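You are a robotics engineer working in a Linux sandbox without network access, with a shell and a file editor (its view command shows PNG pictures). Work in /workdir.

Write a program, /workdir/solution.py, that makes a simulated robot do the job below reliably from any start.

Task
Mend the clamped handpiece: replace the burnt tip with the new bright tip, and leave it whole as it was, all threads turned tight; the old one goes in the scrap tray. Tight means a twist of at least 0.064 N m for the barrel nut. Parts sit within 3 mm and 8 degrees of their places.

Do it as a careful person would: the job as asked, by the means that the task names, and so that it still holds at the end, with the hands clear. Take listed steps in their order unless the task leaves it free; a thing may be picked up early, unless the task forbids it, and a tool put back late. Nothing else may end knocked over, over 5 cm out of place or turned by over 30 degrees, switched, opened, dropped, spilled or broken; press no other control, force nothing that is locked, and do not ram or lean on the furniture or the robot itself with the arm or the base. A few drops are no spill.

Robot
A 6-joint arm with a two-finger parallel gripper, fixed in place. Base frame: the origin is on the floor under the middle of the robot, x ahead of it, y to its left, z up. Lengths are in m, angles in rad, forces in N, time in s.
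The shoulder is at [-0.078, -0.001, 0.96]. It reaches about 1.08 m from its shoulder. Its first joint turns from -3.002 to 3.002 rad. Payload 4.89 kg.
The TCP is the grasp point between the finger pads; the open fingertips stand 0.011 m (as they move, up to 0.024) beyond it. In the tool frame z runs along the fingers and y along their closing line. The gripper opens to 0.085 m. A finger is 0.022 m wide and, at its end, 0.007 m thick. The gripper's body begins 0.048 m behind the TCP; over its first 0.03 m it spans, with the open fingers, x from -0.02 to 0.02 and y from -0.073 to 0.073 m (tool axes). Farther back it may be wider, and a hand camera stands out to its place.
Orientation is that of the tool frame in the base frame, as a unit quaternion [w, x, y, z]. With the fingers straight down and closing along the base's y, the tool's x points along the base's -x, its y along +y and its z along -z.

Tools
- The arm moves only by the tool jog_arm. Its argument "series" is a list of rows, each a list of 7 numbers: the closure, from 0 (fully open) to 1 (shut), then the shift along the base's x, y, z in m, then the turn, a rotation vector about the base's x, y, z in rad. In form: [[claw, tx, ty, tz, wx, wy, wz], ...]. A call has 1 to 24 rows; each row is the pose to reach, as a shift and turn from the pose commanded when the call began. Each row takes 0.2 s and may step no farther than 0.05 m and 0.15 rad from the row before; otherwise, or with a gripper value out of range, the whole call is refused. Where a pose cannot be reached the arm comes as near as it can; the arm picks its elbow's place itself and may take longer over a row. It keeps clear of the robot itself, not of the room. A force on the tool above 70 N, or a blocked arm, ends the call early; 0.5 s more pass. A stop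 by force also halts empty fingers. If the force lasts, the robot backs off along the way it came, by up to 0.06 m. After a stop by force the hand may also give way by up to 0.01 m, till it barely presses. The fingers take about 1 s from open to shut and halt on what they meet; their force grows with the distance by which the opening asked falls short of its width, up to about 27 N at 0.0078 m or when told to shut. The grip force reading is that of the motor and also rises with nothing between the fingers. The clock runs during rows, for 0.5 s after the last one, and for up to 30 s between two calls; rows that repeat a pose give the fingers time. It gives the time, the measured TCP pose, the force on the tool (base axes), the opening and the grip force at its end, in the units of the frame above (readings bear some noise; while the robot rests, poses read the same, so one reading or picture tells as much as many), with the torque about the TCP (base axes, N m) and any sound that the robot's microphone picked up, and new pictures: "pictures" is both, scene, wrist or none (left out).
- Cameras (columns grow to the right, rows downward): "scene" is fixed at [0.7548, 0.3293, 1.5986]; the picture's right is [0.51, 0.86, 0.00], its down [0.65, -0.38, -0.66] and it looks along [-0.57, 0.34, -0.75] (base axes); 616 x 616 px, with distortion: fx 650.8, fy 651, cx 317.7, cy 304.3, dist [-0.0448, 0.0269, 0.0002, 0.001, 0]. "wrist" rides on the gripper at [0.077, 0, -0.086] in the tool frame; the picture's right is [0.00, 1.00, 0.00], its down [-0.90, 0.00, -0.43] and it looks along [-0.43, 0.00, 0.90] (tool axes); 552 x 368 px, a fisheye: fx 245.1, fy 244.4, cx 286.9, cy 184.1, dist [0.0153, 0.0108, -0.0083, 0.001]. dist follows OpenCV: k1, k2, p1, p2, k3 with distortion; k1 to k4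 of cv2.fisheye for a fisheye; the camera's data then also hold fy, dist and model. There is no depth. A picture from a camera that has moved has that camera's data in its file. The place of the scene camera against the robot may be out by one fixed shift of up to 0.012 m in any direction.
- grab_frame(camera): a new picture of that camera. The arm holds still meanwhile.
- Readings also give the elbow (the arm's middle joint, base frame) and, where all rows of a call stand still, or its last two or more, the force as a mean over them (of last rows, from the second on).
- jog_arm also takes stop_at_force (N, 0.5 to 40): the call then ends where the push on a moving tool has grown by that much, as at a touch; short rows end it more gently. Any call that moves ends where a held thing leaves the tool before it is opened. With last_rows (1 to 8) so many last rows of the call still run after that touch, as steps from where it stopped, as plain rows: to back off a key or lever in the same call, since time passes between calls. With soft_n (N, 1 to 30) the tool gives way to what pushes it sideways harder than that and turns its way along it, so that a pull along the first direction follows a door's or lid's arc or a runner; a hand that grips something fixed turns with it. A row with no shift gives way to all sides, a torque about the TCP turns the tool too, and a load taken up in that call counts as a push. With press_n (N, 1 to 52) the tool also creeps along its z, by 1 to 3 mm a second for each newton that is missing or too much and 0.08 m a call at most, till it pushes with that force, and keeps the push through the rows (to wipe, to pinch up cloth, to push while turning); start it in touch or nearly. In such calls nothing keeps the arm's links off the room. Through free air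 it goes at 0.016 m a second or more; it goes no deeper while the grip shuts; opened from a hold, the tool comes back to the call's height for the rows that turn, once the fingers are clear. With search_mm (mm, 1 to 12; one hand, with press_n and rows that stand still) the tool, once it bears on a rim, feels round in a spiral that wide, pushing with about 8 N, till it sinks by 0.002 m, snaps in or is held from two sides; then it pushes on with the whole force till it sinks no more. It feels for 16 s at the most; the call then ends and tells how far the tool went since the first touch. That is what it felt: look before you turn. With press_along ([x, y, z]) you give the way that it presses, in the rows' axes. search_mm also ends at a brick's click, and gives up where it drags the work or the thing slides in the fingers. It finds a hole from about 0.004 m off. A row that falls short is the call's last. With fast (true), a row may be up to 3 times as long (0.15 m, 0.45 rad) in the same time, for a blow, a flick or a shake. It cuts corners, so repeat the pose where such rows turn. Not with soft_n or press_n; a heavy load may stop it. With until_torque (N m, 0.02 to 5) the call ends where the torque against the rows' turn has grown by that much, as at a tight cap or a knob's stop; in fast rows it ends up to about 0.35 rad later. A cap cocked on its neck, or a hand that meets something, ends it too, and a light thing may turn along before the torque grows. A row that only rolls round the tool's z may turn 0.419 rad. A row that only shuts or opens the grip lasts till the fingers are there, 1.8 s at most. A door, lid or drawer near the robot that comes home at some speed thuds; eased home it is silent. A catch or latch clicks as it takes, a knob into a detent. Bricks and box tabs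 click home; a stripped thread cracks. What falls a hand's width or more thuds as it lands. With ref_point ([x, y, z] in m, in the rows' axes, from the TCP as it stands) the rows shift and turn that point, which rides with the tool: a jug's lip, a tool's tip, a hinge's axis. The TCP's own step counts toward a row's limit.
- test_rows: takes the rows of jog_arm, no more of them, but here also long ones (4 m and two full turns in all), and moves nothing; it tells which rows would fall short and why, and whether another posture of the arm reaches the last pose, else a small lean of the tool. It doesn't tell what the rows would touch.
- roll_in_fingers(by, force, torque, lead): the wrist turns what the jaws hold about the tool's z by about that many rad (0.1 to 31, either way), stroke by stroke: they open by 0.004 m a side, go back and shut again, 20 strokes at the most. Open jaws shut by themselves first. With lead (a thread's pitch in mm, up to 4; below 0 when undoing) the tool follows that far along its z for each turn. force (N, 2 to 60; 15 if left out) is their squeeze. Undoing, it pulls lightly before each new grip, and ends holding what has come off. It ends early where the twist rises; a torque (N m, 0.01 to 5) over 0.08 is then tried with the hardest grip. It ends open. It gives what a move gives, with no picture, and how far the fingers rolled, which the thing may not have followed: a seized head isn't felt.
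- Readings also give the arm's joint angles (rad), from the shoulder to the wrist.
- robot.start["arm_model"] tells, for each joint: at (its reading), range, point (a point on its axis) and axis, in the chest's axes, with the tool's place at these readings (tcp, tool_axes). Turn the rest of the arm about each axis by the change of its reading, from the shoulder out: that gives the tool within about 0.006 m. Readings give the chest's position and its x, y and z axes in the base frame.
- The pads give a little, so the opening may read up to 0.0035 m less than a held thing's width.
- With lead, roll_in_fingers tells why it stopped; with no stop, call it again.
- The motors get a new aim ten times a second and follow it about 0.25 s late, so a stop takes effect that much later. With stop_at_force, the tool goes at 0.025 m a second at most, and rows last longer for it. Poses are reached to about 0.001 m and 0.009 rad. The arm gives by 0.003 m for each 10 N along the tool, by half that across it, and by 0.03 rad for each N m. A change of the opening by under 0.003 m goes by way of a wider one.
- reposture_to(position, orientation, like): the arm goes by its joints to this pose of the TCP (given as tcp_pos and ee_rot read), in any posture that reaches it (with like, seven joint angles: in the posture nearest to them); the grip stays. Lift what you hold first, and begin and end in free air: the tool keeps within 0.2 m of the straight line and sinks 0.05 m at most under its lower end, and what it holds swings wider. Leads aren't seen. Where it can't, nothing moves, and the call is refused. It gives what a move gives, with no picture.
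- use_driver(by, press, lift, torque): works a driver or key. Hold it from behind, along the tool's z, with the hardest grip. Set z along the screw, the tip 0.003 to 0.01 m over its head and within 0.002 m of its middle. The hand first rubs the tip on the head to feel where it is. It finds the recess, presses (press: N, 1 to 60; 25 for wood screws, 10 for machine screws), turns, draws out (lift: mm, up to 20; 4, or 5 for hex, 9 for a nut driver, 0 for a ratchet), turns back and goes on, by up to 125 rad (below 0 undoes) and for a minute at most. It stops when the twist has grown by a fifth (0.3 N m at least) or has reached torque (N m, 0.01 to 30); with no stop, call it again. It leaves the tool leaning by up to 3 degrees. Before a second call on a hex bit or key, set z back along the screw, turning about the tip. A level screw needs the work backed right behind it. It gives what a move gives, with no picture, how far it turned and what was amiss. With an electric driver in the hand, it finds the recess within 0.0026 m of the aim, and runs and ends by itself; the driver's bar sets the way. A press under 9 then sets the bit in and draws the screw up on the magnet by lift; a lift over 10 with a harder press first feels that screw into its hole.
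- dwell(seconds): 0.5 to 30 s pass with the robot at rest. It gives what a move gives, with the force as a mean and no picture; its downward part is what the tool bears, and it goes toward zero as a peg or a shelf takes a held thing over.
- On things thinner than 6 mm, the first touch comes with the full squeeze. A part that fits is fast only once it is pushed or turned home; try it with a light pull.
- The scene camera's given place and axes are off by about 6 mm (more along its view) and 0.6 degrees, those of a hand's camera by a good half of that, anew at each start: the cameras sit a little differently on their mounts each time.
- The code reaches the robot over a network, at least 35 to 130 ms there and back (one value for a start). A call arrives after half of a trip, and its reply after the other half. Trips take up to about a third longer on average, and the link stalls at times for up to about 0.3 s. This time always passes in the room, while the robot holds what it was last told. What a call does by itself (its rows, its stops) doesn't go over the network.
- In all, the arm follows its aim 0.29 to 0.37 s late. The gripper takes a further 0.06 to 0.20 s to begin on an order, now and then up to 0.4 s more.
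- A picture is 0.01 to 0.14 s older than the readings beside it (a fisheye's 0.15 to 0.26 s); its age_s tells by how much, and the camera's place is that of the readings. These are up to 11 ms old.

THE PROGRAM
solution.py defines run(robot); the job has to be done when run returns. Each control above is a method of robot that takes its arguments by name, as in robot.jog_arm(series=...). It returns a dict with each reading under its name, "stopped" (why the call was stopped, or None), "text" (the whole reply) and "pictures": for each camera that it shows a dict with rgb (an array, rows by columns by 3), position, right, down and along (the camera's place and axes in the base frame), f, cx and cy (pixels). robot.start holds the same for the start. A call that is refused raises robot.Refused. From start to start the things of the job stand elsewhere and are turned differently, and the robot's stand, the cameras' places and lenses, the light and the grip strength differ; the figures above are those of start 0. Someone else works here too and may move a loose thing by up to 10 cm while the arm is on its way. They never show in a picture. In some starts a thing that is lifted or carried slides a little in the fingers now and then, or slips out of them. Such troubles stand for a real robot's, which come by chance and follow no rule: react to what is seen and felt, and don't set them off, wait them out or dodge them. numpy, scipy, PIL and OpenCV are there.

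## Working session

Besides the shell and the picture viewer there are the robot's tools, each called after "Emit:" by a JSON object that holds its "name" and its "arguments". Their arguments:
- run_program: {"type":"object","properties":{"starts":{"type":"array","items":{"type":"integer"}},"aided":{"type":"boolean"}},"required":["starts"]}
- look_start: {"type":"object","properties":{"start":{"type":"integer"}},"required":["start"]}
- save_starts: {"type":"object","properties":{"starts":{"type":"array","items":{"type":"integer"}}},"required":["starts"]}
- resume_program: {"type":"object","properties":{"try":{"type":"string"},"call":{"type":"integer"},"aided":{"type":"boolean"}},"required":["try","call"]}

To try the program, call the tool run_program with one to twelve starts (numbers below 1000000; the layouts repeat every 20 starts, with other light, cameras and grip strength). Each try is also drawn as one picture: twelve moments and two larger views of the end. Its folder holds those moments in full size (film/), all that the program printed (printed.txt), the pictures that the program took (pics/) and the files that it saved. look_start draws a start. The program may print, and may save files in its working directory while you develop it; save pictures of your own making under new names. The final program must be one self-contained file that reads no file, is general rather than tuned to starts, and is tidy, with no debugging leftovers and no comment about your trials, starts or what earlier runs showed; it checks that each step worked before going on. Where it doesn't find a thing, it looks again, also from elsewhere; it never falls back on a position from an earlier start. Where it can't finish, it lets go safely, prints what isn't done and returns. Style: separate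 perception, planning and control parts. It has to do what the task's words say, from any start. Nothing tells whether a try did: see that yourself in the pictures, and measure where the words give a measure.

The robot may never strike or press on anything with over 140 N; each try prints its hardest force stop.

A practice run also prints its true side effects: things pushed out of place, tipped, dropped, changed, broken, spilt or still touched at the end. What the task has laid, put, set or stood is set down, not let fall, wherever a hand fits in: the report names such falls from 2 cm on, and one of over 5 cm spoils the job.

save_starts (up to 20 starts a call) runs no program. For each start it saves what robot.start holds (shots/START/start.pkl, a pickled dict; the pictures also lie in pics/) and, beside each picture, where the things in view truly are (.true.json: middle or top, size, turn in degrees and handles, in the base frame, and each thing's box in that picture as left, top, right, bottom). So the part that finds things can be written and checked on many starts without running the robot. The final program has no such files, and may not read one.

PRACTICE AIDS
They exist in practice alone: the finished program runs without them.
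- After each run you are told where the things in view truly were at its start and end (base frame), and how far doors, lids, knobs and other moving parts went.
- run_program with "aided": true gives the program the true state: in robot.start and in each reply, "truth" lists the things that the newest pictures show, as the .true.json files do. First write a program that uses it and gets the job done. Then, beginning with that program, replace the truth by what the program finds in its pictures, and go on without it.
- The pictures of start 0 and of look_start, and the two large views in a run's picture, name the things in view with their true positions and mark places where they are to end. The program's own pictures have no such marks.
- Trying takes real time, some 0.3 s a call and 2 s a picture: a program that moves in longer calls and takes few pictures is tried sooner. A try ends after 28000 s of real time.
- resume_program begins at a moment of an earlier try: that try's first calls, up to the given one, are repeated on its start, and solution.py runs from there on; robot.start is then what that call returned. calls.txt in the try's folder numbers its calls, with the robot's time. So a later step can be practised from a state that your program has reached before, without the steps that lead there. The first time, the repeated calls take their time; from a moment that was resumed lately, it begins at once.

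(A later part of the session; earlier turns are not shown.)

```bash
cd /workdir && cat src/3_control.py src/4_job.py src/debug.py
```

```text
# ------------------------------------------------------------------------------------------
# Control
# ------------------------------------------------------------------------------------------
class Slipped(Exception):
    """The held part has left the fingers."""


class Arm:
    """The robot's motions, in terms of poses."""
    ROWS_PER_CALL = 22

    def __init__(self, robot):
        self.robot = robot
        self.reading = robot.start
        self.kinematics = Kinematics(robot.start)
        self.mount = np.zeros(6)
        self.closure = 0.0
        self.holding = False

    @property
    def pose(self):
        w, x, y, z = self.reading['ee_rot']
        return Pose.of(self.reading['tcp_pos'], Rotation.from_quat([x, y, z, w]))

    @property
    def width(self):
        return self.reading['gripper_width']

    def jog(self, poses, **options):
        """Pass through poses in one call. Returns why it stopped early, or None."""
        now = self.pose
        rows = [[self.closure, *(pose.point - now.point), *(pose.rotation * now.rotation.inv()).as_rotvec()]
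                for pose in poses]
        self.reading = self.robot.jog_arm(series=np.array(rows).tolist(), **options)
        stopped = self.reading['stopped']
        if self.holding and stopped:
            self.reading = self.robot.dwell(seconds=0.5)
        if self.holding and self.width < TIP_RADIUS:
            self.holding = False
            raise Slipped
        return stopped

    def move(self, goal, step=0.045, **options):
        """Go to a pose. Returns whether the arm got through without being stopped."""
        for _ in range(40):
            path = self.kinematics.path(self.pose, goal, step)
            if self.jog(path[:self.ROWS_PER_CALL], **options):
                return False
            if len(path) <= self.ROWS_PER_CALL:
                return True
        return False

    def go(self, goal, step=0.045):
        """Go to a pose through free air."""
        if not (self.move(goal, step) or self.move(goal, 0.01, stop_at_force=10)):
            raise Unfinished('the arm is blocked')
        if np.linalg.norm(self.pose.point - goal.point) > 0.02:
            raise Unfinished('the arm cannot reach')

    def settle(self, goal, tolerance=0.0006):
        """Correct the hand's small errors of place at a pose that it has come to."""
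        for _ in range(8):
            error = goal.point - self.pose.point
            tilt = np.linalg.norm(goal.lean - self.pose.lean)
            if np.hypot(*error[:2]) < tolerance and abs(error[2]) < 0.001 and tilt < 0.01:
                return
            self.move(goal.at(goal.point - 0.2 * error), stop_at_force=10)

    def approach(self, goal):
        """Go the last stretch to a pose warily. Returns False if the hand met something."""
        if not self.move(goal, 0.005, stop_at_force=8):
            return False
        self.settle(goal)
        return True

    def feel_down(self, goal):
        """Creep down toward a pose till the hand or its load touches. Returns whether it did."""
        last_touch = np.inf
        for _ in range(4):
            if self.move(goal, 0.0005, stop_at_force=2.5):
                return False
            if last_touch - self.pose.point[2] < 0.001:
                break
            last_touch = self.pose.point[2]
        return True

    def search(self, force, radius_mm):
        """Press the held part down, feeling for the seat that takes it."""
        self.jog([self.pose] * 3, press_n=force, search_mm=radius_mm, press_along=[0, 0, -1])

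    def open(self, opening):
        self.holding = False
        self.closure = 1 - opening / FULL_OPENING
        self.jog([self.pose] * 2)

    def close_on(self, thickness):
        """Shut the fingers. Returns whether they hold something of about this thickness."""
        self.closure = 1.0
        self.jog([self.pose] * 3)
        self.holding = thickness - 0.0035 < self.width < thickness + 0.0025
        return self.holding

    def roll(self, angle, **options):
        """Turn the nut along its thread. Returns the angle turned and why that ended, or ''."""
        self.reading = self.robot.roll_in_fingers(by=angle, force=20, lead=np.sign(angle) * THREAD_PITCH_MM, **options)
        self.holding = self.width < 2 * NUT_RADIUS + 0.0025
        self.closure = 1.0 if self.holding else 1 - self.width / FULL_OPENING
        return abs(self.reading.get('fingers rolled', 0.0)), self.reading['stopped'] or ''

    def look(self):
        """The hand camera's view, taken once the arm is at rest."""
        self.jog([self.pose] * 2)
        view = View(self.robot.grab_frame(camera='wrist')['pictures']['wrist'], self.mount)
        fingertip = self.pose.point + self.pose.rotation.apply([0.011, 0, FINGER_REACH])
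        view.blind_row = view.project(fingertip)[1] - 10
        return view

    def look_at_scene(self):
        return View(self.robot.grab_frame(camera='scene')['pictures']['scene'])


# ------------------------------------------------------------------------------------------
# The job
# ------------------------------------------------------------------------------------------
TIGHTENING_TORQUE = 0.11        # N m, well above the 0.064 asked for
THREAD_ANGLE = 2 * np.pi * THREAD_LENGTH * 1000 / THREAD_PITCH_MM
ATTEMPTS = 6


class Job:
    def __init__(self, robot):
        self.arm = Arm(robot)
        self.kinematics = self.arm.kinematics
        self.scene = View(robot.start['pictures']['scene'])
        self.place = None

    # -- getting about -----------------------------------------------------------------------

    def rise(self):
        """Take the hand up to where it passes over everything."""
        pose = self.arm.pose
        if pose.point[2] < self.place.safe_height - 0.012:
            clear = self.kinematics.within_reach(pose.at(at_height(pose.point, self.place.safe_height)))
            if pose.point[2] < self.place.bench + 0.08:
                self.arm.go(pose.at(at_height(pose.point, self.place.bench + 0.1)), 0.03)
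            self.arm.go(clear)

    def go_over(self, pose, extra_height=0.0):
        """Travel at a safe height to above a pose."""
        self.rise()
        self.arm.go(self.kinematics.within_reach(pose.at(at_height(pose.point, self.place.safe_height + extra_height))))

    def look_over(self, point, yaw=None, extra_height=0.0):
        """A view from above a point."""
        if yaw is None:
            neutral = self.kinematics.neutral_yaw(point)
            yaw = neutral + np.clip(wrapped(self.arm.pose.yaw - neutral), -2, 2)
        self.go_over(Pose(point - 0.05 * heading(yaw), yaw), extra_height)
        return self.arm.look()

    def views_about(self, point):
        """Views of the bench about a point: from above it, then from all round."""
        yield self.look_over(point)
        neutral = self.kinematics.neutral_yaw(point)
        for turn in (0, -np.pi / 2, np.pi / 2):
            yield self.look_over(point + 0.08 * heading(neutral + turn), neutral + turn, 0.04)
        yield self.look_over(point - 0.08 * heading(neutral), neutral, 0.04)

    def locate(self, find, near, name):
        """What find(view, near, radius) finds about a place, seen in the end from right above."""
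        for view in self.views_about(near):
            found = find(view, near, 0.25)
            if found is not None and level_distance(found.point, view.position) > 0.06:
                found = find(self.look_over(found.point), found.point, 0.12)
            if found is not None:
                return found
        raise Unfinished(f'the {name} is not to be seen')

    # -- survey ------------------------------------------------------------------------------

    def first_sight_of_clamp(self):
        """Find the clamp with the hand camera, where the scene camera suggests or by a sweep."""
        height = max(self.arm.pose.point[2], USUAL_BENCH_HEIGHT + 0.35)

        def clamp_below(point):
            yaw = self.kinematics.neutral_yaw(point)
            pose = Pose(at_height(point - 0.07 * heading(yaw), height), yaw)
            self.arm.go(self.kinematics.within_reach(pose))
            view = self.arm.look()
            for patch in clamp_candidates(view, point, 0.4):
                clamp = find_screws(view, patch, 0.035, 0.15)
                if clamp is not None:
                    return clamp
            return None

        base = at_height(self.kinematics.base, USUAL_BENCH_HEIGHT + SCREW_HEIGHT)
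        for fresh in (False, True):
            for point in clamp_candidates(self.arm.look_at_scene() if fresh else self.scene, base, 1.0):
                clamp = clamp_below(point)
                if clamp is not None:
                    return clamp
        seen_from_scene = self.scene.on_level(self.scene.position + self.scene.axes[:, 2], base[2])
        for turn in (0, 0.35, -0.35, 0.7, -0.7, 1.05, -1.05):
            clamp = clamp_below(base + 0.65 * heading(bearing(seen_from_scene - base) + turn))
            if clamp is not None:
                return clamp
        raise Unfinished('the clamp is not to be seen')

    def survey(self):
        """Measure the hand camera's mount and the handpiece's place, and map the bench."""
        clamp = self.first_sight_of_clamp()
        neutral = self.kinematics.neutral_yaw(clamp.point)
        square = neutral + wrapped(clamp.yaw - neutral, np.pi / 2)
        outward = neutral + np.pi
        above = clamp.point + (HANDPIECE_TOP + 0.045) * UP
        views = []
        for extra_height in (0.0, 0.03, 0.06):
            for turn, tilt in ((-1, 0), (-1, 0.45), (0, 0), (1, 0.45), (1, 0)):
                point = above + extra_height * UP + tilt * (0.09 * heading(outward) + 0.045 * UP)
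                pose = Pose(point, square + turn * np.pi / 2, lean_toward(neutral, tilt))
                self.arm.go(self.kinematics.within_reach(pose))
                views.append(self.arm.look())
            mount, measured, agreeing = calibrate(views, clamp)
            if agreeing >= 5:
                break
        else:
            raise Unfinished('the views of the clamp do not agree')
        self.arm.mount = mount
        views = [view.remounted(mount) for view in views]
        self.place = place = Workplace(self.kinematics, measured, views)
        for view in reversed(views):
            place.tray = place.tray or find_tray(view, place.bench, place.axis, 0.25)
            place.rack = place.rack or find_loaded_rack(view, place.bench, place.axis, 0.25)

    # -- the nut -----------------------------------------------------------------------------

    def straddle_axis(self, height, opening):
        """Bring the open fingers down the handpiece's axis to a height."""
        pose = self.place.on_axis(height)
        self.go_over(pose)
        self.arm.open(opening)
        if not self.arm.approach(pose):
            raise Unfinished('the fingers met something at the handpiece')

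    def lift_off_axis(self):
        """Draw the held part up off the handpiece without prying at what is inside it."""
        pose = self.place.on_axis(0)
        top = Pose(at_height(pose.point, self.place.safe_height), self.arm.pose.yaw)
        while self.arm.pose.point[2] < top.point[2] - 0.012:
            stage = top.at(at_height(top.point, min(top.point[2], self.arm.pose.point[2] + 0.025)))
            if not self.arm.move(stage, 0.003, stop_at_force=12):
                return False
        return True

    def unscrew_nut(self):
        """Ends with the nut in the fingers, above the handpiece."""
        self.straddle_axis(NUT_SEAT + NUT_HANG, NUT_OPENING)
        if not self.arm.close_on(2 * NUT_RADIUS):
            raise Unfinished('the barrel nut is not between the fingers')
        turned, options = 0.0, {}
        while turned < 3 * THREAD_ANGLE:
            angle, stopped = self.arm.roll(-31, **options)
            turned += max(angle, 5.0 if stopped else 0.0)
            if self.arm.holding and self.lift_off_axis():
                return
            if stopped:
                options = {'torque': 0.3}
            self.recentre(min(turned / THREAD_ANGLE, 1) * THREAD_LENGTH)
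        raise Unfinished('the barrel nut does not come off')

    def recentre(self, nut_rise):
        """Set the open fingers square about the nut again, between spells of turning."""
        if self.arm.holding:
            self.arm.open(NUT_OPENING)
        self.arm.settle(self.place.on_axis(NUT_SEAT + nut_rise + NUT_HANG))

    def stand_nut(self):
        """Stand the held nut on a bare spot of the bench."""
        for spot in self.place.free_spots():
            pose = self.place.upright_pose(spot + NUT_HANG * UP, NUT_OPENING, self.arm.pose.yaw)
            if is_bare(self.look_over(spot, pose.yaw), spot, 0.02):
                self.go_over(pose)
                self.set_down(pose)
                self.place.nut = at_height(self.arm.pose.point, self.place.bench)
                self.arm.open(NUT_OPENING)
                self.arm.go(self.arm.pose.raised(0.07), 0.015)
                return
        raise Unfinished('there is no bare spot for the barrel nut')

    def set_down(self, pose):
        """Lower the held part till it rests, which should be at about this pose."""
        self.arm.go(pose.raised(0.06))
        self.arm.move(pose.raised(0.008), 0.004, stop_at_force=4)
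        if not self.arm.feel_down(pose.raised(-0.015)):
            raise Unfinished('the part found nothing to rest on')

    def pick_up_nut(self):
        place, arm = self.place, self.arm

        def find(view, near, radius):
            foot = find_standing_nut(view, place.bench, near, radius)
            return None if foot is None else Placed(foot)

        for _ in range(ATTEMPTS):
            place.nut = self.locate(find, place.nut, 'barrel nut').point
            pose = place.upright_pose(place.nut + NUT_HANG * UP, NUT_OPENING, arm.pose.yaw)
            self.go_over(pose)
            arm.open(NUT_OPENING)
            arm.go(pose.raised(0.1))
            foot = find_standing_nut(arm.look(), place.bench, place.nut, 0.006)
            if foot is None:
                continue
            pose = pose.at(foot + NUT_HANG * UP)
            arm.go(pose.raised(0.06))
            if arm.approach(pose) and arm.close_on(2 * NUT_RADIUS):
                return
            arm.open(NUT_OPENING)
        raise Unfinished('the barrel nut could not be picked up')

    def thread_on(self, seat, hang, top, force):
        """Push the held part over the handpiece's top and down to its seat. Returns whether it sits."""
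        over = self.place.on_axis(top + hang + 0.012)
        self.go_over(over)
        for radius_mm in (4, 7):
            self.arm.approach(over)
            self.arm.search(force, radius_mm)
            if self.arm.pose.point[2] < self.place.bench + seat + hang + 0.012:
                return True
            self.arm.go(self.arm.pose.at(at_height(self.arm.pose.point, over.point[2])), 0.004)
        return False

    def tighten_nut(self):
        """Turn the nut, which rests on the start of its thread, till it is tight."""
        turned = 0.0
        while turned < 3 * THREAD_ANGLE:
            angle, stopped = self.arm.roll(31, torque=TIGHTENING_TORQUE)
            turned += angle
            if 'rose to the torque' in stopped:
                return turned > 0.8 * THREAD_ANGLE
            turned += 5.0 if stopped else 0.0
            self.recentre(max(1 - turned / THREAD_ANGLE, 0) * THREAD_LENGTH)
        return False

    # -- the tips ----------------------------------------------------------------------------

    def pull_old_tip(self):
        self.straddle_axis(TIP_SEAT + OLD_TIP_HANG, TIP_OPENING)
        if not (self.arm.close_on(2 * TIP_RADIUS) and self.lift_off_axis()):
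            raise Unfinished('the burnt tip does not come off the heater')

    def locate_tray(self):
        place = self.place
        place.tray = self.locate(lambda view, near, radius: find_tray(view, place.bench, near, radius),
                                 place.tray.point if place.tray else place.axis, 'scrap tray')

    def lay_in_tray(self):
        place, arm = self.place, self.arm
        for _ in range(ATTEMPTS):
            self.locate_tray()
            pose = place.tray_pose(OLD_TIP_HANG, arm.pose.yaw)
            look = self.kinematics.within_reach(pose.backed(0.11))
            self.go_over(look)
            arm.go(look)
            tray = follow_tray(arm.look(), place.tray)
            if tray is not None and level_distance(tray.point, place.tray.point) < 0.005:
                self.set_down(pose)
                arm.open(0.014)
                arm.go(arm.pose.backed(0.04), 0.01)
                return
        raise Unfinished('the scrap tray does not stay in place')

    def pick_up_new_tip(self):
        place, arm = self.place, self.arm
        for _ in range(ATTEMPTS):
            place.rack = self.locate(lambda view, near, radius: find_loaded_rack(view, place.bench, near, radius),
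                                     place.rack.point if place.rack else place.axis, 'bright tip')
            pose = place.upright_pose(peg_feet(place.rack)[0] + NEW_TIP_HANG * UP, TIP_OPENING, arm.pose.yaw)
            self.go_over(pose)
            arm.open(TIP_OPENING)
            arm.go(pose.raised(0.085))
            rack = follow_rack(arm.look(), place.rack)
            if rack is None:
                continue
            pose = pose.at(peg_feet(rack)[0] + NEW_TIP_HANG * UP)
            arm.go(pose.raised(0.045))
            if arm.approach(pose) and arm.close_on(2 * TIP_RADIUS):
                arm.go(arm.pose.raised(0.02), 0.003)
                return
            arm.open(TIP_OPENING)
        raise Unfinished('the bright tip could not be picked up')

    # -- the steps ---------------------------------------------------------------------------

    def take_nut_off(self):
        self.unscrew_nut()
        self.stand_nut()

    def scrap_old_tip(self):
        self.pull_old_tip()
        self.lay_in_tray()
        view = self.look_over(self.place.tray.point)
        tray = find_tray(view, self.place.bench, self.place.tray.point, 0.12)
        if tray is None or not tray_holds_tip(view, tray, self.place.bench):
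            raise Unfinished('the burnt tip is not in the tray')

    def fit_new_tip(self):
        self.pick_up_new_tip()
        if not self.thread_on(TIP_SEAT, NEW_TIP_HANG, HEATER_TOP, 6):
            raise Unfinished('the bright tip does not go on the heater')
        self.arm.open(TIP_OPENING)

    def put_nut_back(self):
        self.pick_up_nut()
        self.place.nut = None
        if not self.thread_on(NUT_SEAT + THREAD_LENGTH, NUT_HANG, HANDPIECE_TOP, 5):
            raise Unfinished('the barrel nut does not go over the tip')
        if not self.tighten_nut():
            raise Unfinished('the barrel nut does not turn tight')
        self.arm.open(NUT_OPENING)
        self.rise()


def run(robot):
    job = Job(robot)
    steps = [('finding the handpiece', job.survey),
             ('taking the barrel nut off', job.take_nut_off),
             ('scrapping the burnt tip', job.scrap_old_tip),
             ('fitting the bright tip', job.fit_new_tip),
             ('screwing the barrel nut tight', job.put_nut_back)]
    for index, (_, step) in enumerate(steps):
        try:
            step()
        except (Unfinished, Slipped, robot.Refused) as trouble:
            print(f"Stopped: {trouble!r}. Not done: {', '.join(name for name, _ in steps[index:])}.")
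            debug_look(job)
            return
    print('Done: the bright tip is fitted, the nut is tight and the burnt tip is in the tray.')


# ---- development only ----
import pickle, traceback
_SKIP = ('clock', 'tcp_pos', 'ee_rot', 'wrist_force', 'torque', 'gripper_width', 'finger_force', 'joint angles', 'elbow', 'chest', 'joints allow', 'mean force')
_LOG = []
_INHAND = False
_FILE = []
class _Spy:
    def __init__(self, robot):
        self._r = robot; self.start = robot.start; self.Refused = robot.Refused; self.n = 0
    def __getattr__(self, name):
        def call(**kw):
            inhand = _INHAND and name == 'jog_arm' and _JOBS and _JOBS[-1].arm.holding
            r = getattr(self._r, name)(**kw, **({'pictures': 'wrist'} if inhand else {})); self.n += 1
            where = '>'.join(f.name for f in traceback.extract_stack()[:-1] if f.name not in ('run', '_run', 'jog', '<module>', '_run_module_as_main', '_run_code', 'move', 'go'))[-60:]
            opts = {k: v for k, v in kw.items() if k != 'series'}
            if name == 'grab_frame':
                _LOG.append((self.n, where, r['pictures'], r.get('truth'), self.last))
                tr = [(t['name'], t.get('centre', t.get('top')), t.get('yaw'), t.get('tilt')) for t in r.get('truth') or [] if t['name'] in ('barrel nut', 'burnt tip', 'bright tip', 'scrap')]
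                _FILE.append(f'{self.n} {where} PIC {tr}')
            else:
                self.last = {k: r[k] for k in ('tcp_pos', 'ee_rot', 'gripper_width')}
                extra = [l for l in r['text'].split('\n') if not l.startswith(_SKIP)]
                _FILE.append(f"{self.n} {where} {opts or ''} t{r['clock']} p{r['tcp_pos']} F{r.get('mean force', r['wrist_force'])} w{r['gripper_width']} j7 {r['joint angles'][6]} {' '.join(extra)[:200]}")
                if inhand:
                    w, x, y, z = r['ee_rot']; R = Rotation.from_quat([x, y, z, w])
                    _LOG.append((self.n, where, r['pictures'], r.get('truth'), self.last))
                    for t in r.get('truth') or []:
                        if t['name'] in ('barrel nut', 'burnt tip', 'bright tip'):
                            d = R.inv().apply(np.array(t['centre']) - r['tcp_pos'])
                            if np.linalg.norm(d) < 0.07:
                                _FILE[-1] += f" INHAND {t['name']} {np.round(d * 1000).astype(int).tolist()} tilt {t.get('tilt')}"
            return r
        return call
def debug_look(job):
    try:
        job.rise()
        for v in job.views_about(job.place.axis): pass
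        job.arm.look_at_scene()
    except Exception as e:
        print('debug look failed', repr(e))
_run = run
_JOBS = []
_init = Job.__init__
def _spy_init(self, robot):
    _init(self, robot); _JOBS.append(self)
Job.__init__ = _spy_init
def run(robot):
    try:
        _run(_Spy(robot))
    finally:
        j = _JOBS[-1]
        open('trace.txt', 'w').write('\n'.join(_FILE) + '\n')
        pickle.dump((j.arm.mount, j.place and j.place.axis, _LOG), open('log.pkl', 'wb'))
```

```bash
cd /workdir && ls runs | tr '\n' ' ' && cat dev/exp_drop.py && cat dev/t_fallen.py && cat dev/load.py dev/t_things.py
```

```text
002_start2 003_start2 004_start2 005_start2 006_start2 007_start2 008_start2 009_start2 010_start2 011_start2 012_start2 013_start2 016_start20 016_start21 016_start23 016_start24 016_start25 016_start26 016_start27 016_start28 016_start29 016_start30 017_start20 018_start20 019_start20 019_start21 020_start22 020_start23 020_start24 020_start25 021_start26 021_start27 021_start28 021_start29 021_start30 021_start31 021_start32 021_start33 021_start34 021_start35 021_start37 021_start38 022_start22 022_start23 022_start24 022_start26 022_start28 022_start31 022_start32 022_start34 
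def run(robot):
    spy = _Spy(robot)
    job = Job(spy)
    arm = job.arm
    def truth(name):
        return next((t for t in _LOG[-1][3] if t['name'] == name), None)
    def drop_and_see(name, point, height):
        arm.go(Pose(at_height(point, job.place.bench + height), arm.pose.yaw))
        arm.open(0.03)
        robot.dwell(seconds=3)
        job.look_over(point)
        t = truth(name)
        print(name, 'dropped over', np.round(point[:2], 3), 'from', height, '->', t and {k: t[k] for k in t if k != 'box'})
        if t and t['centre'][2] > 0.7:
            c = at_height(t['centre'], job.place.bench)
            job.look_over(c)
            try:
                pose = job.place.upright_pose(c + 0.11 * UP, 0.03, arm.pose.yaw)
                job.go_over(pose); arm.open(0.03); arm.go(pose); arm.look()
            except Unfinished as e:
                print(e)
            job.rise()
    try:
        job.survey()
        place = job.place
        arm.look_at_scene()
        job.unscrew_nut()
        spot = place.free_spots()[0]
        job.go_over(Pose(spot, arm.pose.yaw))
        drop_and_see('barrel nut', spot, 0.26)
        job.pull_old_tip()
        p = place.axis + 0.07 * heading(bearing(place.tray.point - place.axis) + 0.8)
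        job.go_over(Pose(p, arm.pose.yaw))
        drop_and_see('burnt tip', p, 0.26)
        job.pick_up_new_tip()
        p = place.axis + 0.08 * heading(bearing(place.rack.point - place.axis))
        job.go_over(Pose(p, arm.pose.yaw))
        drop_and_see('bright tip', p, 0.26)
        debug_look(job)
    finally:
        open('trace.txt', 'w').write('\n'.join(_FILE) + '\n')
        pickle.dump((job.arm.mount, job.place and job.place.axis, _LOG), open('log.pkl', 'wb'))
import sys,pickle,numpy as np,cv2,glob,time
sys.path.insert(0,'dev')
from sol import *
np.set_printoptions(precision=1,suppress=True,linewidth=200)
def setup(d):
    mount,axis,log=pickle.load(open(d+'/log.pkl','rb'))
    s=int(d.split('start')[1]); st=pickle.load(open(f'shots/{s%20+20}/start.pkl','rb'))
    def view(pics):
        return View(pics['wrist'],mount,197)
    sv=[view(p) for n,w,p,t,l in log if w.endswith('survey>look')]
    place=Workplace(Kinematics(st),Placed(axis+SCREW_HEIGHT*UP),sv)
    for v in reversed(sv):
        place.tray = place.tray or find_tray(v, place.bench, place.axis, 0.25)
        place.rack = place.rack or find_loaded_rack(v, place.bench, place.axis, 0.25)
    return place,[(n,w,view(p),t,l) for n,w,p,t,l in log if 'wrist' in p and w.endswith('look') and 'survey' not in w]
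if __name__=='__main__':
  for d in sys.argv[1:]:
    place,L=setup(d)
    print('==',d)
    for n,w,v,truth,last in L:
        T={t['name']:t for t in truth}
        near=at_height(v.position,place.bench); out=[]
        for part in (NUT,NEW_TIP,OLD_TIP):
            t0=time.time()
            place.loose={}
            for q in (NUT,NEW_TIP,OLD_TIP):
                t=T.get(q.name)
                if t and t['centre'][2]<0.8:
                    if t['tilt']<10: place.loose[q]=Placed(np.array(t['centre'])-q.length/2*UP)
                    elif q is not part:
                        f=find_fallen(v,q,place.map,np.array(t['centre']),0.02,lambda plan:place.covered(plan,q))
                        if f: place.loose[q]=f
            f=find_standing_nut(v,place.map,near,0.25) if part is NUT else None
            f=f or find_fallen(v,part,place.map,near,0.25,lambda plan:place.covered(plan,part))
            t=T.get(part.name); on=t and t['foot_top_z'][0]<0.763 and not (place.tray and level_distance(t['centre'],place.tray.point)<0.03)
            if on:
                dist=level_distance(t['centre'],near)
                if f is None: out.append(f"{part.name[:3]} t{t['tilt']} d{dist:.2f} MISS")
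                else:
                    e=(f.along(part.length/2)-t['centre'])*1000
                    out.append(f"{part.name[:3]} t{t['tilt']} d{dist:.2f} {'ok' if np.linalg.norm(e)<2.5 else 'BAD'} {e} "+(f"y{np.degrees(wrapped(f.yaw)):.0f}" if f.tilt else 'st'))
            elif f is not None: out.append(f"{part.name[:3]} FALSE {np.round((f.point-place.axis)*1000)} tilt{f.tilt:.1f}")
        print(n,f"z{last['tcp_pos'][2]:.2f}",' | '.join(out))
import pickle,sys,numpy as np,os
sys.path.insert(0,'dev')
from sol import *
np.set_printoptions(precision=4,suppress=True,linewidth=200)
def survey(s):
    st,data=pickle.load(open(f'runs/016_start{s}/data.pkl','rb'))
    T={t['name']:t for t in st['truth']}
    n=np.array(T['barrel nut']['centre'])
    V={d[0]:View(d[1],blind_row=205) for d in data}
    f=f'/tmp/cal{s}.npy'
    if not os.path.exists(f):
        cl=find_screws(V['c0'],at_height(n,0.77),0.035,0.15)
        m,cl2,k=calibrate([V[x] for x in ('over','c0','c1','c2','t1','t2')],cl)
        np.save(f,np.r_[m,cl2.point,cl2.yaw])
    x=np.load(f)
    return T,{k:v.remounted(x[:6]) for k,v in V.items()},Placed(x[6:9],x[9])
STARTS=[20,21,23,24,25,26,27,28,29,30]
import sys; sys.path.insert(0,'dev')
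from load import *
np.set_printoptions(precision=1)
tiles=[]
for s in STARTS:
    T,V,cl=survey(s); bench=cl.point[2]-SCREW_HEIGHT; n=cl.point
    out=[]
    for tag in ('over','c0','c1','r0','r1','r2'):
        v=V[tag]
        r=find_rack(v,bench,n,0.22); tr=find_tray(v,bench,n,0.2)
        tip=r and tip_on_rack(v,r)
        out.append(f"{tag} {None if tip is None else (tip-T['bright tip']['centre'])[:2]*1000} {r and [round(peg_shade(v,x)*1000,1) for x in peg_feet(r)]} {tr and (tr.point-T['scrap']['top'])[:2]*1000}")
    print(s,' | '.join(out))
    B=BenchMap([V[k] for k in ('c0','c1','c2','t1','t2','over')],at_height(n,bench))
    im=Plan(V['over'],at_height(n,bench),0.34,0.002).rgb.copy()
    im[B.bare,1]+=60; im[B.cluttered,0]+=80
    tiles.append(np.clip(im,0,255).astype(np.uint8))
cv2.imwrite('/tmp/m.png',np.vstack([np.hstack(tiles[i*5:i*5+5]) for i in range(2)])[...,::-1])
```

```bash
cd /workdir && cut -c1-260 runs/021_start30/trace.txt | sed 's/PIC.*/PIC/' | head -140
```

```text
1 survey>first_sight_of_clamp>clamp_below  t4.7 p[0.7857, 0.1811, 1.2077] F[1.1, 0.8, -0.5] w0.0853 j7 -0.005 
2 survey>first_sight_of_clamp>clamp_below>look  t6.6 p[0.7846, 0.1834, 1.206] F[0.01, -0.17, -0.16] w0.0853 j7 -0.002 
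3 survey>first_sight_of_clamp>clamp_below>look PIC
4 survey  t10.6 p[0.721, 0.1882, 1.0117] F[0.7, 0.3, -0.2] w0.0853 j7 1.662 
5 survey>look  t11.7 p[0.7211, 0.1881, 1.0119] F[-0.02, 0.03, -0.02] w0.0853 j7 1.658 
6 survey>look PIC
7 survey  t13.3 p[0.7615, 0.1921, 1.0308] F[0.5, 0.5, -0.2] w0.0853 j7 1.662 
8 survey>look  t14.4 p[0.7615, 0.1922, 1.031] F[-0.1, 0.12, -0.04] w0.0853 j7 1.662 
9 survey>look PIC
10 survey  t18.4 p[0.721, 0.1882, 1.0115] F[-0.3, -0.1, -0.9] w0.0853 j7 0.082 
11 survey>look  t19.5 p[0.7211, 0.1881, 1.0116] F[-0.1, 0.08, 0.19] w0.0853 j7 0.086 
12 survey>look PIC
13 survey  t23.4 p[0.7614, 0.1919, 1.0323] F[0.4, 0.2, -0.7] w0.0853 j7 -1.477 
14 survey>look  t24.5 p[0.7614, 0.1921, 1.0319] F[0.09, -0.07, -0.24] w0.0853 j7 -1.475 
15 survey>look PIC
16 survey  t26.1 p[0.721, 0.1884, 1.011] F[0.2, -1.1, 0.2] w0.0853 j7 -1.482 
17 survey>look  t27.2 p[0.7212, 0.1884, 1.011] F[-0.17, -0.09, -0.23] w0.0853 j7 -1.482 
18 survey>look PIC
19 take_nut_off>unscrew_nut>straddle_axis>go_over>rise  t30.4 p[0.7211, 0.1881, 1.0284] F[0.5, -0.3, 0.4] w0.0853 j7 -1.482 
20 take_nut_off>unscrew_nut>straddle_axis>go_over  t33.5 p[0.7202, 0.1902, 1.0276] F[-0.5, -0.6, 0.4] w0.0853 j7 0.002 
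21 take_nut_off>unscrew_nut>straddle_axis>open  t35.2 p[0.7202, 0.1902, 1.0277] F[-0.11, -0.15, -0.11] w0.04 j7 0.0 
22 take_nut_off>unscrew_nut>straddle_axis>approach {'stop_at_force': 8} t40.3 p[0.7204, 0.1901, 0.9181] F[-0.2, 0.3, 0.5] w0.04 j7 0.0 
23 take_nut_off>unscrew_nut>straddle_axis>approach {'stop_at_force': 8} t41.2 p[0.7192, 0.1899, 0.9142] F[-0.4, 0.6, -0.6] w0.04 j7 0.0 
24 take_nut_off>unscrew_nut>straddle_axis>approach>settle {'stop_at_force': 10} t42.1 p[0.7201, 0.19, 0.9142] F[0.2, -0.9, -0.2] w0.04 j7 0.0 
25 take_nut_off>unscrew_nut>close_on  t44.0 p[0.7201, 0.1901, 0.9142] F[-0.02, 0.2, 0.04] w0.0175 j7 0.002 
26 take_nut_off>unscrew_nut>roll {'by': -31, 'force': 20, 'lead': np.float64(-0.75)} t110.0 p[0.7195, 0.1903, 0.9159] F[0.07, -0.18, 0.01] w0.0258 j7 -2.618 fingers rolled: -15.184 strokes: 6
27 take_nut_off>unscrew_nut>recentre>settle {'stop_at_force': 10} t114.9 p[0.7196, 0.1891, 0.9156] F[0.4, 0.9, 0.5] w0.0258 j7 0.0 
28 take_nut_off>unscrew_nut>recentre>settle {'stop_at_force': 10} t115.7 p[0.7205, 0.19, 0.9157] F[-0.3, 0.2, 0.7] w0.0258 j7 -0.002 
29 take_nut_off>unscrew_nut>roll {'by': -31, 'force': 20, 'lead': np.float64(-0.75)} t181.7 p[0.7201, 0.1896, 0.918] F[0.21, 0.17, -0.17] w0.0273 j7 -2.621 fingers rolled: -15.184 strokes: 6
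30 take_nut_off>unscrew_nut>roll {'by': -31, 'force': 20, 'lead': np.float64(-0.75)} t226.9 p[0.7201, 0.1897, 0.924] F[0.0, -1.5, 0.2] w0.0172 j7 -2.623 fingers rolled: -9.425 strokes: 4 stopped: it has come off its thread and is still held
31 take_nut_off>unscrew_nut>lift_off_axis {'stop_at_force': 12} t229.4 p[0.7201, 0.1896, 0.9491] F[0.6, 1.1, 0.3] w0.0172 j7 -2.62 
32 take_nut_off>unscrew_nut>lift_off_axis {'stop_at_force': 12} t231.9 p[0.7202, 0.19, 0.9747] F[-0.1, -0.8, 0.1] w0.0172 j7 -2.62 
33 take_nut_off>unscrew_nut>lift_off_axis {'stop_at_force': 12} t234.4 p[0.7198, 0.1899, 0.9992] F[-0.5, 1.0, -0.1] w0.0172 j7 -2.62 
34 take_nut_off>unscrew_nut>lift_off_axis {'stop_at_force': 12} t236.9 p[0.7198, 0.1898, 1.0247] F[-0.1, 0.2, 0.2] w0.0172 j7 -2.62 
35 take_nut_off>stand_nut>look_over>go_over  t238.3 p[0.8268, 0.1589, 1.0279] F[-0.5, 0.7, -0.1] w0.0172 j7 -2.67 
36 take_nut_off>stand_nut>look_over>look  t239.3 p[0.8267, 0.1591, 1.0274] F[-0.11, -0.01, -0.24] w0.0172 j7 -2.669 
37 take_nut_off>stand_nut>look_over>look PIC
38 take_nut_off>stand_nut>go_over  t240.5 p[0.8722, 0.1384, 1.028] F[-0.6, 0.7, -0.1] w0.0172 j7 -2.697 
39 take_nut_off>stand_nut>set_down  t242.2 p[0.8717, 0.1371, 0.8477] F[0.3, 0.6, 0.4] w0.0172 j7 -2.698 
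40 take_nut_off>stand_nut>set_down {'stop_at_force': 4} t245.5 p[0.8724, 0.1384, 0.7959] F[-0.1, -0.7, 0.5] w0.0172 j7 -2.697 
41 take_nut_off>stand_nut>set_down>feel_down {'stop_at_force': 2.5} t249.1 p[0.8727, 0.1383, 0.7894] F[0.8, -0.3, 0.5] w0.0172 j7 -2.697 stopped in row 15: the force on the tool changed by as much as was asked; the commanded pose now lies on the row's line, as
42 take_nut_off>stand_nut>set_down>feel_down {'seconds': 0.5} t250.2 p[0.8727, 0.1383, 0.7894] F[-0.08, -0.13, 0.14] w0.0172 j7 -2.697 
43 take_nut_off>stand_nut>set_down>feel_down {'stop_at_force': 2.5} t251.8 p[0.8725, 0.1383, 0.7894] F[0.3, -0.9, 1.3] w0.0172 j7 -2.697 stopped in row 5: the force on the tool changed by as much as was asked; the commanded pose now lies on the row's line, as 
44 take_nut_off>stand_nut>set_down>feel_down {'seconds': 0.5} t252.9 p[0.8726, 0.1384, 0.7894] F[-0.18, 0.08, 0.3] w0.0172 j7 -2.697 
45 take_nut_off>stand_nut>open  t254.4 p[0.8725, 0.1385, 0.7894] F[0.08, 0.18, -0.1] w0.0403 j7 -2.7 
46 take_nut_off>stand_nut  t256.1 p[0.8721, 0.1389, 0.8588] F[0.0, -1.0, -0.2] w0.04 j7 -2.7 
47 scrap_old_tip>pull_old_tip>straddle_axis>go_over>rise  t257.6 p[0.8721, 0.1379, 1.0277] F[-0.2, 0.5, -0.6] w0.04 j7 -2.7 
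48 scrap_old_tip>pull_old_tip>straddle_axis>go_over  t262.4 p[0.7201, 0.1902, 1.0283] F[0.6, 0.5, -0.4] w0.04 j7 0.002 
49 scrap_old_tip>pull_old_tip>straddle_axis>open  t264.0 p[0.7202, 0.1902, 1.0283] F[0.07, 0.03, 0.11] w0.0281 j7 0.0 
50 scrap_old_tip>pull_old_tip>straddle_axis>approach {'stop_at_force': 8} t268.1 p[0.719, 0.1903, 0.9464] F[-0.2, -0.4, 0.2] w0.0281 j7 0.0 
51 scrap_old_tip>pull_old_tip>straddle_axis>approach>settle {'stop_at_force': 10} t269.0 p[0.7205, 0.1904, 0.9468] F[0.5, -0.6, 1.0] w0.0281 j7 0.0 
52 scrap_old_tip>pull_old_tip>straddle_axis>approach>settle {'stop_at_force': 10} t269.8 p[0.7204, 0.1904, 0.9467] F[0.0, -0.1, 0.2] w0.0281 j7 0.0 
53 scrap_old_tip>pull_old_tip>straddle_axis>approach>settle {'stop_at_force': 10} t270.8 p[0.7194, 0.1892, 0.9465] F[-0.3, 0.2, 0.0] w0.0281 j7 -0.002 
54 scrap_old_tip>pull_old_tip>straddle_axis>approach>settle {'stop_at_force': 10} t271.7 p[0.7203, 0.1893, 0.9467] F[-0.6, -0.3, -0.1] w0.0281 j7 -0.002 
55 scrap_old_tip>pull_old_tip>straddle_axis>approach>settle {'stop_at_force': 10} t272.6 p[0.7204, 0.1903, 0.9468] F[-0.2, -0.6, 0.2] w0.0281 j7 0.0 
56 scrap_old_tip>pull_old_tip>close_on  t274.5 p[0.7204, 0.1903, 0.9468] F[-0.19, 0.04, 0.03] w0.0064 j7 0.0 
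57 scrap_old_tip>pull_old_tip>lift_off_axis {'stop_at_force': 12} t277.0 p[0.7198, 0.1901, 0.9722] F[-0.7, 0.1, 0.4] w0.0064 j7 0.0 
58 scrap_old_tip>pull_old_tip>lift_off_axis {'stop_at_force': 12} t279.5 p[0.72, 0.189, 0.9973] F[-0.2, 0.1, 0.4] w0.0064 j7 -0.002 
59 scrap_old_tip>pull_old_tip>lift_off_axis {'stop_at_force': 12} t282.0 p[0.7198, 0.191, 1.0221] F[-0.8, 0.2, 0.3] w0.0064 j7 0.002 
60 lay_in_tray>locate_tray>locate>views_about>look_over>go_over  t283.4 p[0.813, 0.0499, 1.0272] F[-0.1, -0.7, -0.2] w0.0064 j7 -0.195 
61 ip>lay_in_tray>locate_tray>locate>views_about>look_over>look  t284.6 p[0.8128, 0.0504, 1.0268] F[0.06, 0.07, 0.01] w0.0064 j7 -0.195 
62 ip>lay_in_tray>locate_tray>locate>views_about>look_over>look PIC
63 scrap_old_tip>lay_in_tray>go_over  t287.2 p[0.7616, 0.0474, 1.0281] F[0.2, -0.1, 0.3] w0.0064 j7 -0.154 
64 scrap_old_tip>lay_in_tray  t288.8 p[0.8051, 0.0504, 0.8907] F[0.6, 0.7, 0.0] w0.0064 j7 -0.147 
65 scrap_old_tip>lay_in_tray>look  t289.9 p[0.805, 0.0503, 0.891] F[0.11, 0.0, -0.22] w0.0064 j7 -0.147 
66 scrap_old_tip>lay_in_tray>look PIC
67 scrap_old_tip>lay_in_tray>set_down  t291.1 p[0.7629, 0.0452, 0.8583] F[-0.1, -1.1, 0.8] w0.0064 j7 -0.15 
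68 scrap_old_tip>lay_in_tray>set_down {'stop_at_force': 4} t294.5 p[0.7633, 0.0454, 0.8045] F[-0.4, -0.2, 0.9] w0.0064 j7 -0.155 
69 scrap_old_tip>lay_in_tray>set_down>feel_down {'stop_at_force': 2.5} t299.1 p[0.7641, 0.0453, 0.7967] F[0.7, 0.2, 1.2] w0.0064 j7 -0.155 stopped in row 20: the force on the tool changed by as much as was asked; the commanded pose now lies on the row's line, 
70 scrap_old_tip>lay_in_tray>set_down>feel_down {'seconds': 0.5} t300.2 p[0.7641, 0.0453, 0.7967] F[0.33, -0.06, 0.27] w0.0064 j7 -0.155 
71 scrap_old_tip>lay_in_tray>set_down>feel_down {'stop_at_force': 2.5} t301.8 p[0.764, 0.0453, 0.7967] F[-1.0, 1.2, 0.8] w0.0064 j7 -0.155 stopped in row 5: the force on the tool changed by as much as was asked; the commanded pose now lies on the row's line, a
72 scrap_old_tip>lay_in_tray>set_down>feel_down {'seconds': 0.5} t302.8 p[0.7641, 0.0453, 0.7967] F[-0.12, -0.23, 0.47] w0.0064 j7 -0.155 
73 scrap_old_tip>lay_in_tray>open  t304.1 p[0.7641, 0.0453, 0.7967] F[0.12, -0.01, 0.01] w0.0137 j7 -0.155 
74 scrap_old_tip>lay_in_tray  t305.8 p[0.7845, 0.0474, 0.8305] F[0.3, 0.0, 1.4] w0.0137 j7 -0.152 
75 scrap_old_tip>look_over>go_over>rise  t306.9 p[0.7845, 0.0475, 0.8607] F[-0.2, -0.3, -0.4] w0.0137 j7 -0.152 
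76 scrap_old_tip>look_over>go_over>rise  t308.4 p[0.7589, 0.0464, 1.0295] F[-0.1, -0.6, 0.3] w0.0137 j7 -0.155 
77 scrap_old_tip>look_over>go_over  t310.1 p[0.814, 0.0492, 1.0269] F[0.7, -0.6, 0.8] w0.0137 j7 -0.197 
78 scrap_old_tip>look_over>look  t311.2 p[0.8141, 0.0493, 1.0267] F[0.09, 0.17, 0.03] w0.0137 j7 -0.195 
79 scrap_old_tip>look_over>look PIC
80 new_tip>pick_up_new_tip>locate>views_about>look_over>go_over  t312.8 p[0.8072, 0.131, 1.0284] F[-0.1, -0.2, -0.8] w0.0137 j7 -0.089 
81 it_new_tip>pick_up_new_tip>locate>views_about>look_over>look  t313.9 p[0.8072, 0.1314, 1.0283] F[-0.19, -0.05, 0.12] w0.0137 j7 -0.089 
82 it_new_tip>pick_up_new_tip>locate>views_about>look_over>look PIC
83 fit_new_tip>pick_up_new_tip>go_over  t315.9 p[0.7813, 0.1275, 1.0273] F[-0.4, 0.0, 0.5] w0.0137 j7 0.166 
84 fit_new_tip>pick_up_new_tip>open  t317.6 p[0.7811, 0.1274, 1.0276] F[0.19, -0.02, 0.09] w0.0282 j7 0.169 
85 fit_new_tip>pick_up_new_tip  t319.1 p[0.7806, 0.1275, 0.8843] F[0.1, 0.5, -0.1] w0.0282 j7 0.161 
86 fit_new_tip>pick_up_new_tip>look  t320.2 p[0.7807, 0.1274, 0.8844] F[-0.05, 0.08, 0.02] w0.0282 j7 0.159 
87 fit_new_tip>pick_up_new_tip>look PIC
88 fit_new_tip>pick_up_new_tip  t321.2 p[0.7807, 0.1287, 0.8452] F[-0.5, 0.2, -0.6] w0.0282 j7 0.173 
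89 fit_new_tip>pick_up_new_tip>approach {'stop_at_force': 8} t323.7 p[0.7811, 0.1272, 0.8007] F[-0.3, 0.4, 0.0] w0.0282 j7 0.168 
90 fit_new_tip>pick_up_new_tip>approach>settle {'stop_at_force': 10} t324.6 p[0.7801, 0.1282, 0.8006] F[0.0, -0.2, -0.4] w0.0282 j7 0.169 
91 fit_new_tip>pick_up_new_tip>approach>settle {'stop_at_force': 10} t325.5 p[0.7811, 0.127, 0.7996] F[0.1, -0.3, 0.3] w0.0282 j7 0.159 
92 fit_new_tip>pick_up_new_tip>approach>settle {'stop_at_force': 10} t326.4 p[0.7801, 0.1281, 0.7997] F[0.0, 0.5, 0.8] w0.0282 j7 0.169 
93 fit_new_tip>pick_up_new_tip>close_on  t328.2 p[0.7801, 0.1281, 0.7997] F[0.11, -0.26, -0.03] w0.0061 j7 0.169 
94 fit_new_tip>pick_up_new_tip  t330.3 p[0.7806, 0.1282, 0.8202] F[-0.6, 0.6, -0.1] w0.0061 j7 0.169 
95 fit_new_tip>thread_on>go_over>rise  t331.4 p[0.7804, 0.1281, 0.8614] F[-0.1, 0.0, 0.1] w0.0061 j7 0.169 
96 fit_new_tip>thread_on>go_over>rise  t332.9 p[0.7808, 0.128, 1.0274] F[0.9, 0.2, -0.5] w0.0061 j7 0.169 
97 fit_new_tip>thread_on>go_over  t334.2 p[0.7191, 0.1903, 1.0282] F[0.6, 0.4, -0.5] w0.0061 j7 -0.002 
98 fit_new_tip>thread_on>approach {'stop_at_force': 8} t336.8 p[0.7205, 0.1896, 0.9785] F[-0.5, 0.4, 0.1] w0.0061 j7 -0.002 
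99 fit_new_tip>thread_on>search {'press_n': 6, 'search_mm': 4, 'press_along': [0, 0, -1]} t348.7 p[0.7193, 0.1897, 0.9408] F[-2.55, -0.02, 3.27] w0.0061 j7 -0.003 the tool went since the first touch: [-0.0005, -0.0003, 0.0001] stopped in row 3: it sank and bea
100 fit_new_tip>thread_on>search {'seconds': 0.5} t349.8 p[0.7193, 0.1898, 0.9408] F[0.94, 0.72, -0.13] w0.0061 j7 -0.003 
101 fit_new_tip>open  t351.3 p[0.7193, 0.1898, 0.9408] F[0.32, -0.11, 0.13] w0.0281 j7 -0.003 
102 t_back>pick_up_nut>locate>views_about>look_over>go_over>rise  t352.4 p[0.7189, 0.1896, 1.0277] F[-0.4, 0.5, -0.1] w0.0281 j7 -0.003 
103 ut_nut_back>pick_up_nut>locate>views_about>look_over>go_over  t354.1 p[0.8985, 0.1381, 1.0291] F[0.3, -0.3, 1.0] w0.0281 j7 -0.082 
104 put_nut_back>pick_up_nut>locate>views_about>look_over>look  t355.2 p[0.8987, 0.1384, 1.0285] F[0.26, -0.05, -0.03] w0.0281 j7 -0.082 
105 put_nut_back>pick_up_nut>locate>views_about>look_over>look PIC
106 put_nut_back>pick_up_nut>go_over  t357.3 p[0.8726, 0.1379, 1.0269] F[-0.2, 0.2, -0.3] w0.0281 j7 -0.082 
107 put_nut_back>pick_up_nut>open  t358.8 p[0.8728, 0.138, 1.0274] F[-0.05, -0.25, 0.0] w0.04 j7 -0.082 
108 put_nut_back>pick_up_nut  t360.3 p[0.8711, 0.1392, 0.8872] F[0.6, -0.1, -0.2] w0.04 j7 -0.079 
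109 put_nut_back>pick_up_nut>look  t361.4 p[0.871, 0.1392, 0.8875] F[0.14, -0.14, -0.24] w0.04 j7 -0.079 
110 put_nut_back>pick_up_nut>look PIC
111 put_nut_back>pick_up_nut  t362.5 p[0.8724, 0.1383, 0.8481] F[0.5, -0.1, -0.2] w0.04 j7 -0.082 
112 put_nut_back>pick_up_nut>approach {'stop_at_force': 8} t365.8 p[0.8728, 0.1398, 0.7877] F[0.2, 0.3, 0.1] w0.04 j7 -0.08 
113 put_nut_back>pick_up_nut>approach>settle {'stop_at_force': 10} t366.7 p[0.8717, 0.1397, 0.7876] F[-0.3, -0.6, -0.2] w0.04 j7 -0.079 
114 put_nut_back>pick_up_nut>approach>settle {'stop_at_force': 10} t367.6 p[0.8726, 0.1387, 0.7877] F[1.0, 0.6, -0.3] w0.04 j7 -0.082 
115 put_nut_back>pick_up_nut>close_on  t369.4 p[0.8726, 0.1387, 0.7878] F[-0.05, 0.06, 0.27] w0.0172 j7 -0.082 
116 put_nut_back>thread_on>go_over>rise  t370.7 p[0.872, 0.1398, 0.8606] F[-0.5, 0.5, -0.6] w0.0172 j7 -0.08 
117 put_nut_back>thread_on>go_over>rise  t372.2 p[0.8729, 0.138, 1.028] F[0.6, 1.0, -0.9] w0.0172 j7 -0.082 
118 put_nut_back>thread_on>go_over  t373.7 p[0.7203, 0.1903, 1.0276] F[0.2, 0.8, -0.4] w0.0172 j7 0.009 
119 put_nut_back>thread_on>approach {'stop_at_force': 8} t376.0 p[0.72, 0.1897, 0.9924] F[-0.2, -0.7, 0.1] w0.0172 j7 -0.003 
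120 put_nut_back>thread_on>search {'press_n': 5, 'search_mm': 4, 'press_along': [0, 0, -1]} t385.4 p[0.7213, 0.19, 0.9178] F[0.39, 0.26, 0.73] w0.0172 j7 -0.002 the tool went since the first touch: [0.0008, 0.0009, -0.0296] stopped in row 3: it sank and bears 
121 put_nut_back>thread_on>search {'seconds': 0.5} t386.4 p[0.7213, 0.19, 0.9178] F[0.37, 0.23, 0.43] w0.0172 j7 -0.002 
122 put_nut_back>tighten_nut>roll {'by': 31, 'force': 20, 'lead': np.float64(0.75), 'torque': 0.11} t449.5 p[0.7197, 0.1904, 0.9166] F[0.05, 0.2, 0.14] w0.0262 j7 2.616 fingers rolled: 18.326 strokes: 7
123 put_nut_back>tighten_nut>recentre>settle {'stop_at_force': 10} t454.4 p[0.7199, 0.1896, 0.9159] F[0.2, 0.8, 0.2] w0.0262 j7 0.003 
124 put_nut_back>tighten_nut>roll {'by': 31, 'force': 20, 'lead': np.float64(0.75), 'torque': 0.11} t518.6 p[0.7196, 0.1903, 0.9147] F[0.35, -0.13, 0.04] w0.0262 j7 2.618 fingers rolled: 18.326 strokes: 7
125 put_nut_back>tighten_nut>recentre>settle {'stop_at_force': 10} t523.6 p[0.7204, 0.1894, 0.914] F[0.3, 0.2, -0.2] w0.0262 j7 -0.002 
126 put_nut_back>tighten_nut>recentre>settle {'stop_at_force': 10} t524.5 p[0.7203, 0.1906, 0.914] F[0.3, 0.2, 0.2] w0.0262 j7 0.003 
127 put_nut_back>tighten_nut>recentre>settle {'stop_at_force': 10} t525.3 p[0.7203, 0.1898, 0.914] F[-0.2, 0.0, 0.1] w0.0262 j7 0.002 
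128 put_nut_back>tighten_nut>roll {'by': 31, 'force': 20, 'lead': np.float64(0.75), 'torque': 0.11} t540.0 p[0.72, 0.1906, 0.9138] F[-0.04, 0.16, -0.06] w0.0268 j7 1.344 fingers rolled: 1.082 strokes: 3 stopped: the twist at the wrist rose to the torque asked 
129 put_nut_back>open  t541.5 p[0.7199, 0.1906, 0.9138] F[0.23, -0.01, 0.34] w0.0403 j7 1.344 
130 put_nut_back>rise  t542.7 p[0.7198, 0.1917, 1.028] F[-0.5, 0.2, -0.6] w0.0403 j7 1.346 
```

```bash
cd /workdir && ls runs/021_start30 runs/021_start30/film && cat runs/021_start30/printed.txt | cut -c1-600
```

```text
runs/021_start30:
calls.txt
film
film.png
log.pkl
pics
printed.txt
solution.py
trace.txt

runs/021_start30/film:
00_0s.png
01_12s.png
02_23s.png
03_40s.png
04_182s.png
05_239s.png
06_253s.png
07_284s.png
08_316s.png
09_351s.png
10_449s.png
11_543s.png
Done: the bright tip is fitted, the nut is tight and the burnt tip is in the tray.
```

View /workdir/runs/021_start30/film.png

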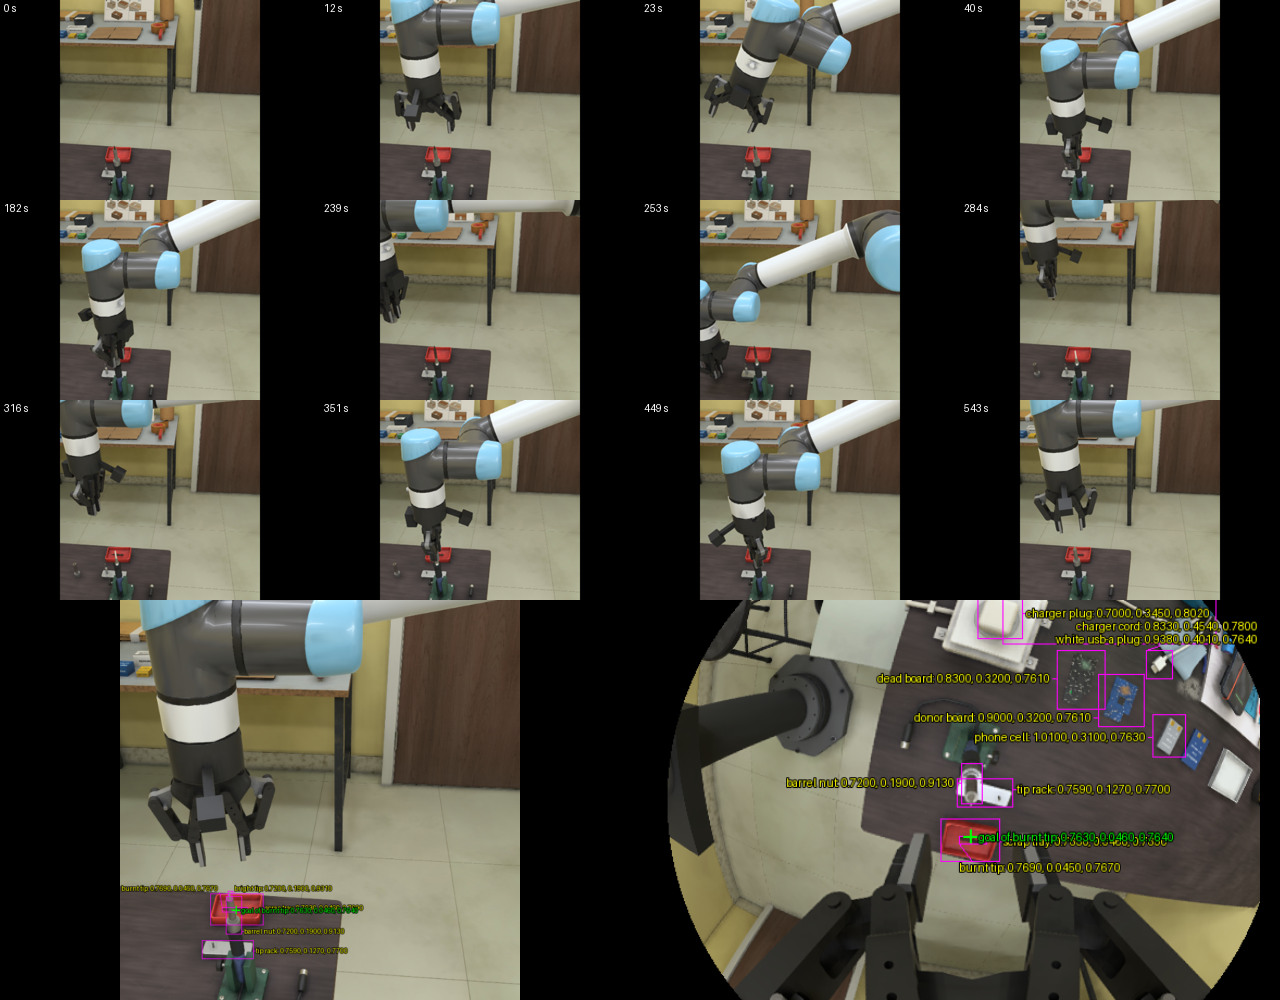

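```bash
cd /workdir && grep -n -i -E "INHAND|slip|left the" runs/019_start21/trace.txt | cut -c1-330 | head -60; echo; grep -n -A8 "pick_up_new_tip>close_on" runs/022_start22/trace.txt | cut -c1-300
```

```text
85:85 pick_up_new_tip>close_on  t309.4 p[0.7336, 0.0372, 0.7994] F[-0.25, -0.14, -0.16] w0.0063 j7 0.553 
86-86 pick_up_new_tip  t311.5 p[0.7331, 0.0375, 0.8195] F[0.0, -0.4, -0.3] w0.0063 j7 0.553 
87-87 go_over>rise  t312.6 p[0.7331, 0.0374, 0.8607] F[-0.5, 0.8, 0.8] w0.0003 j7 0.553 
```

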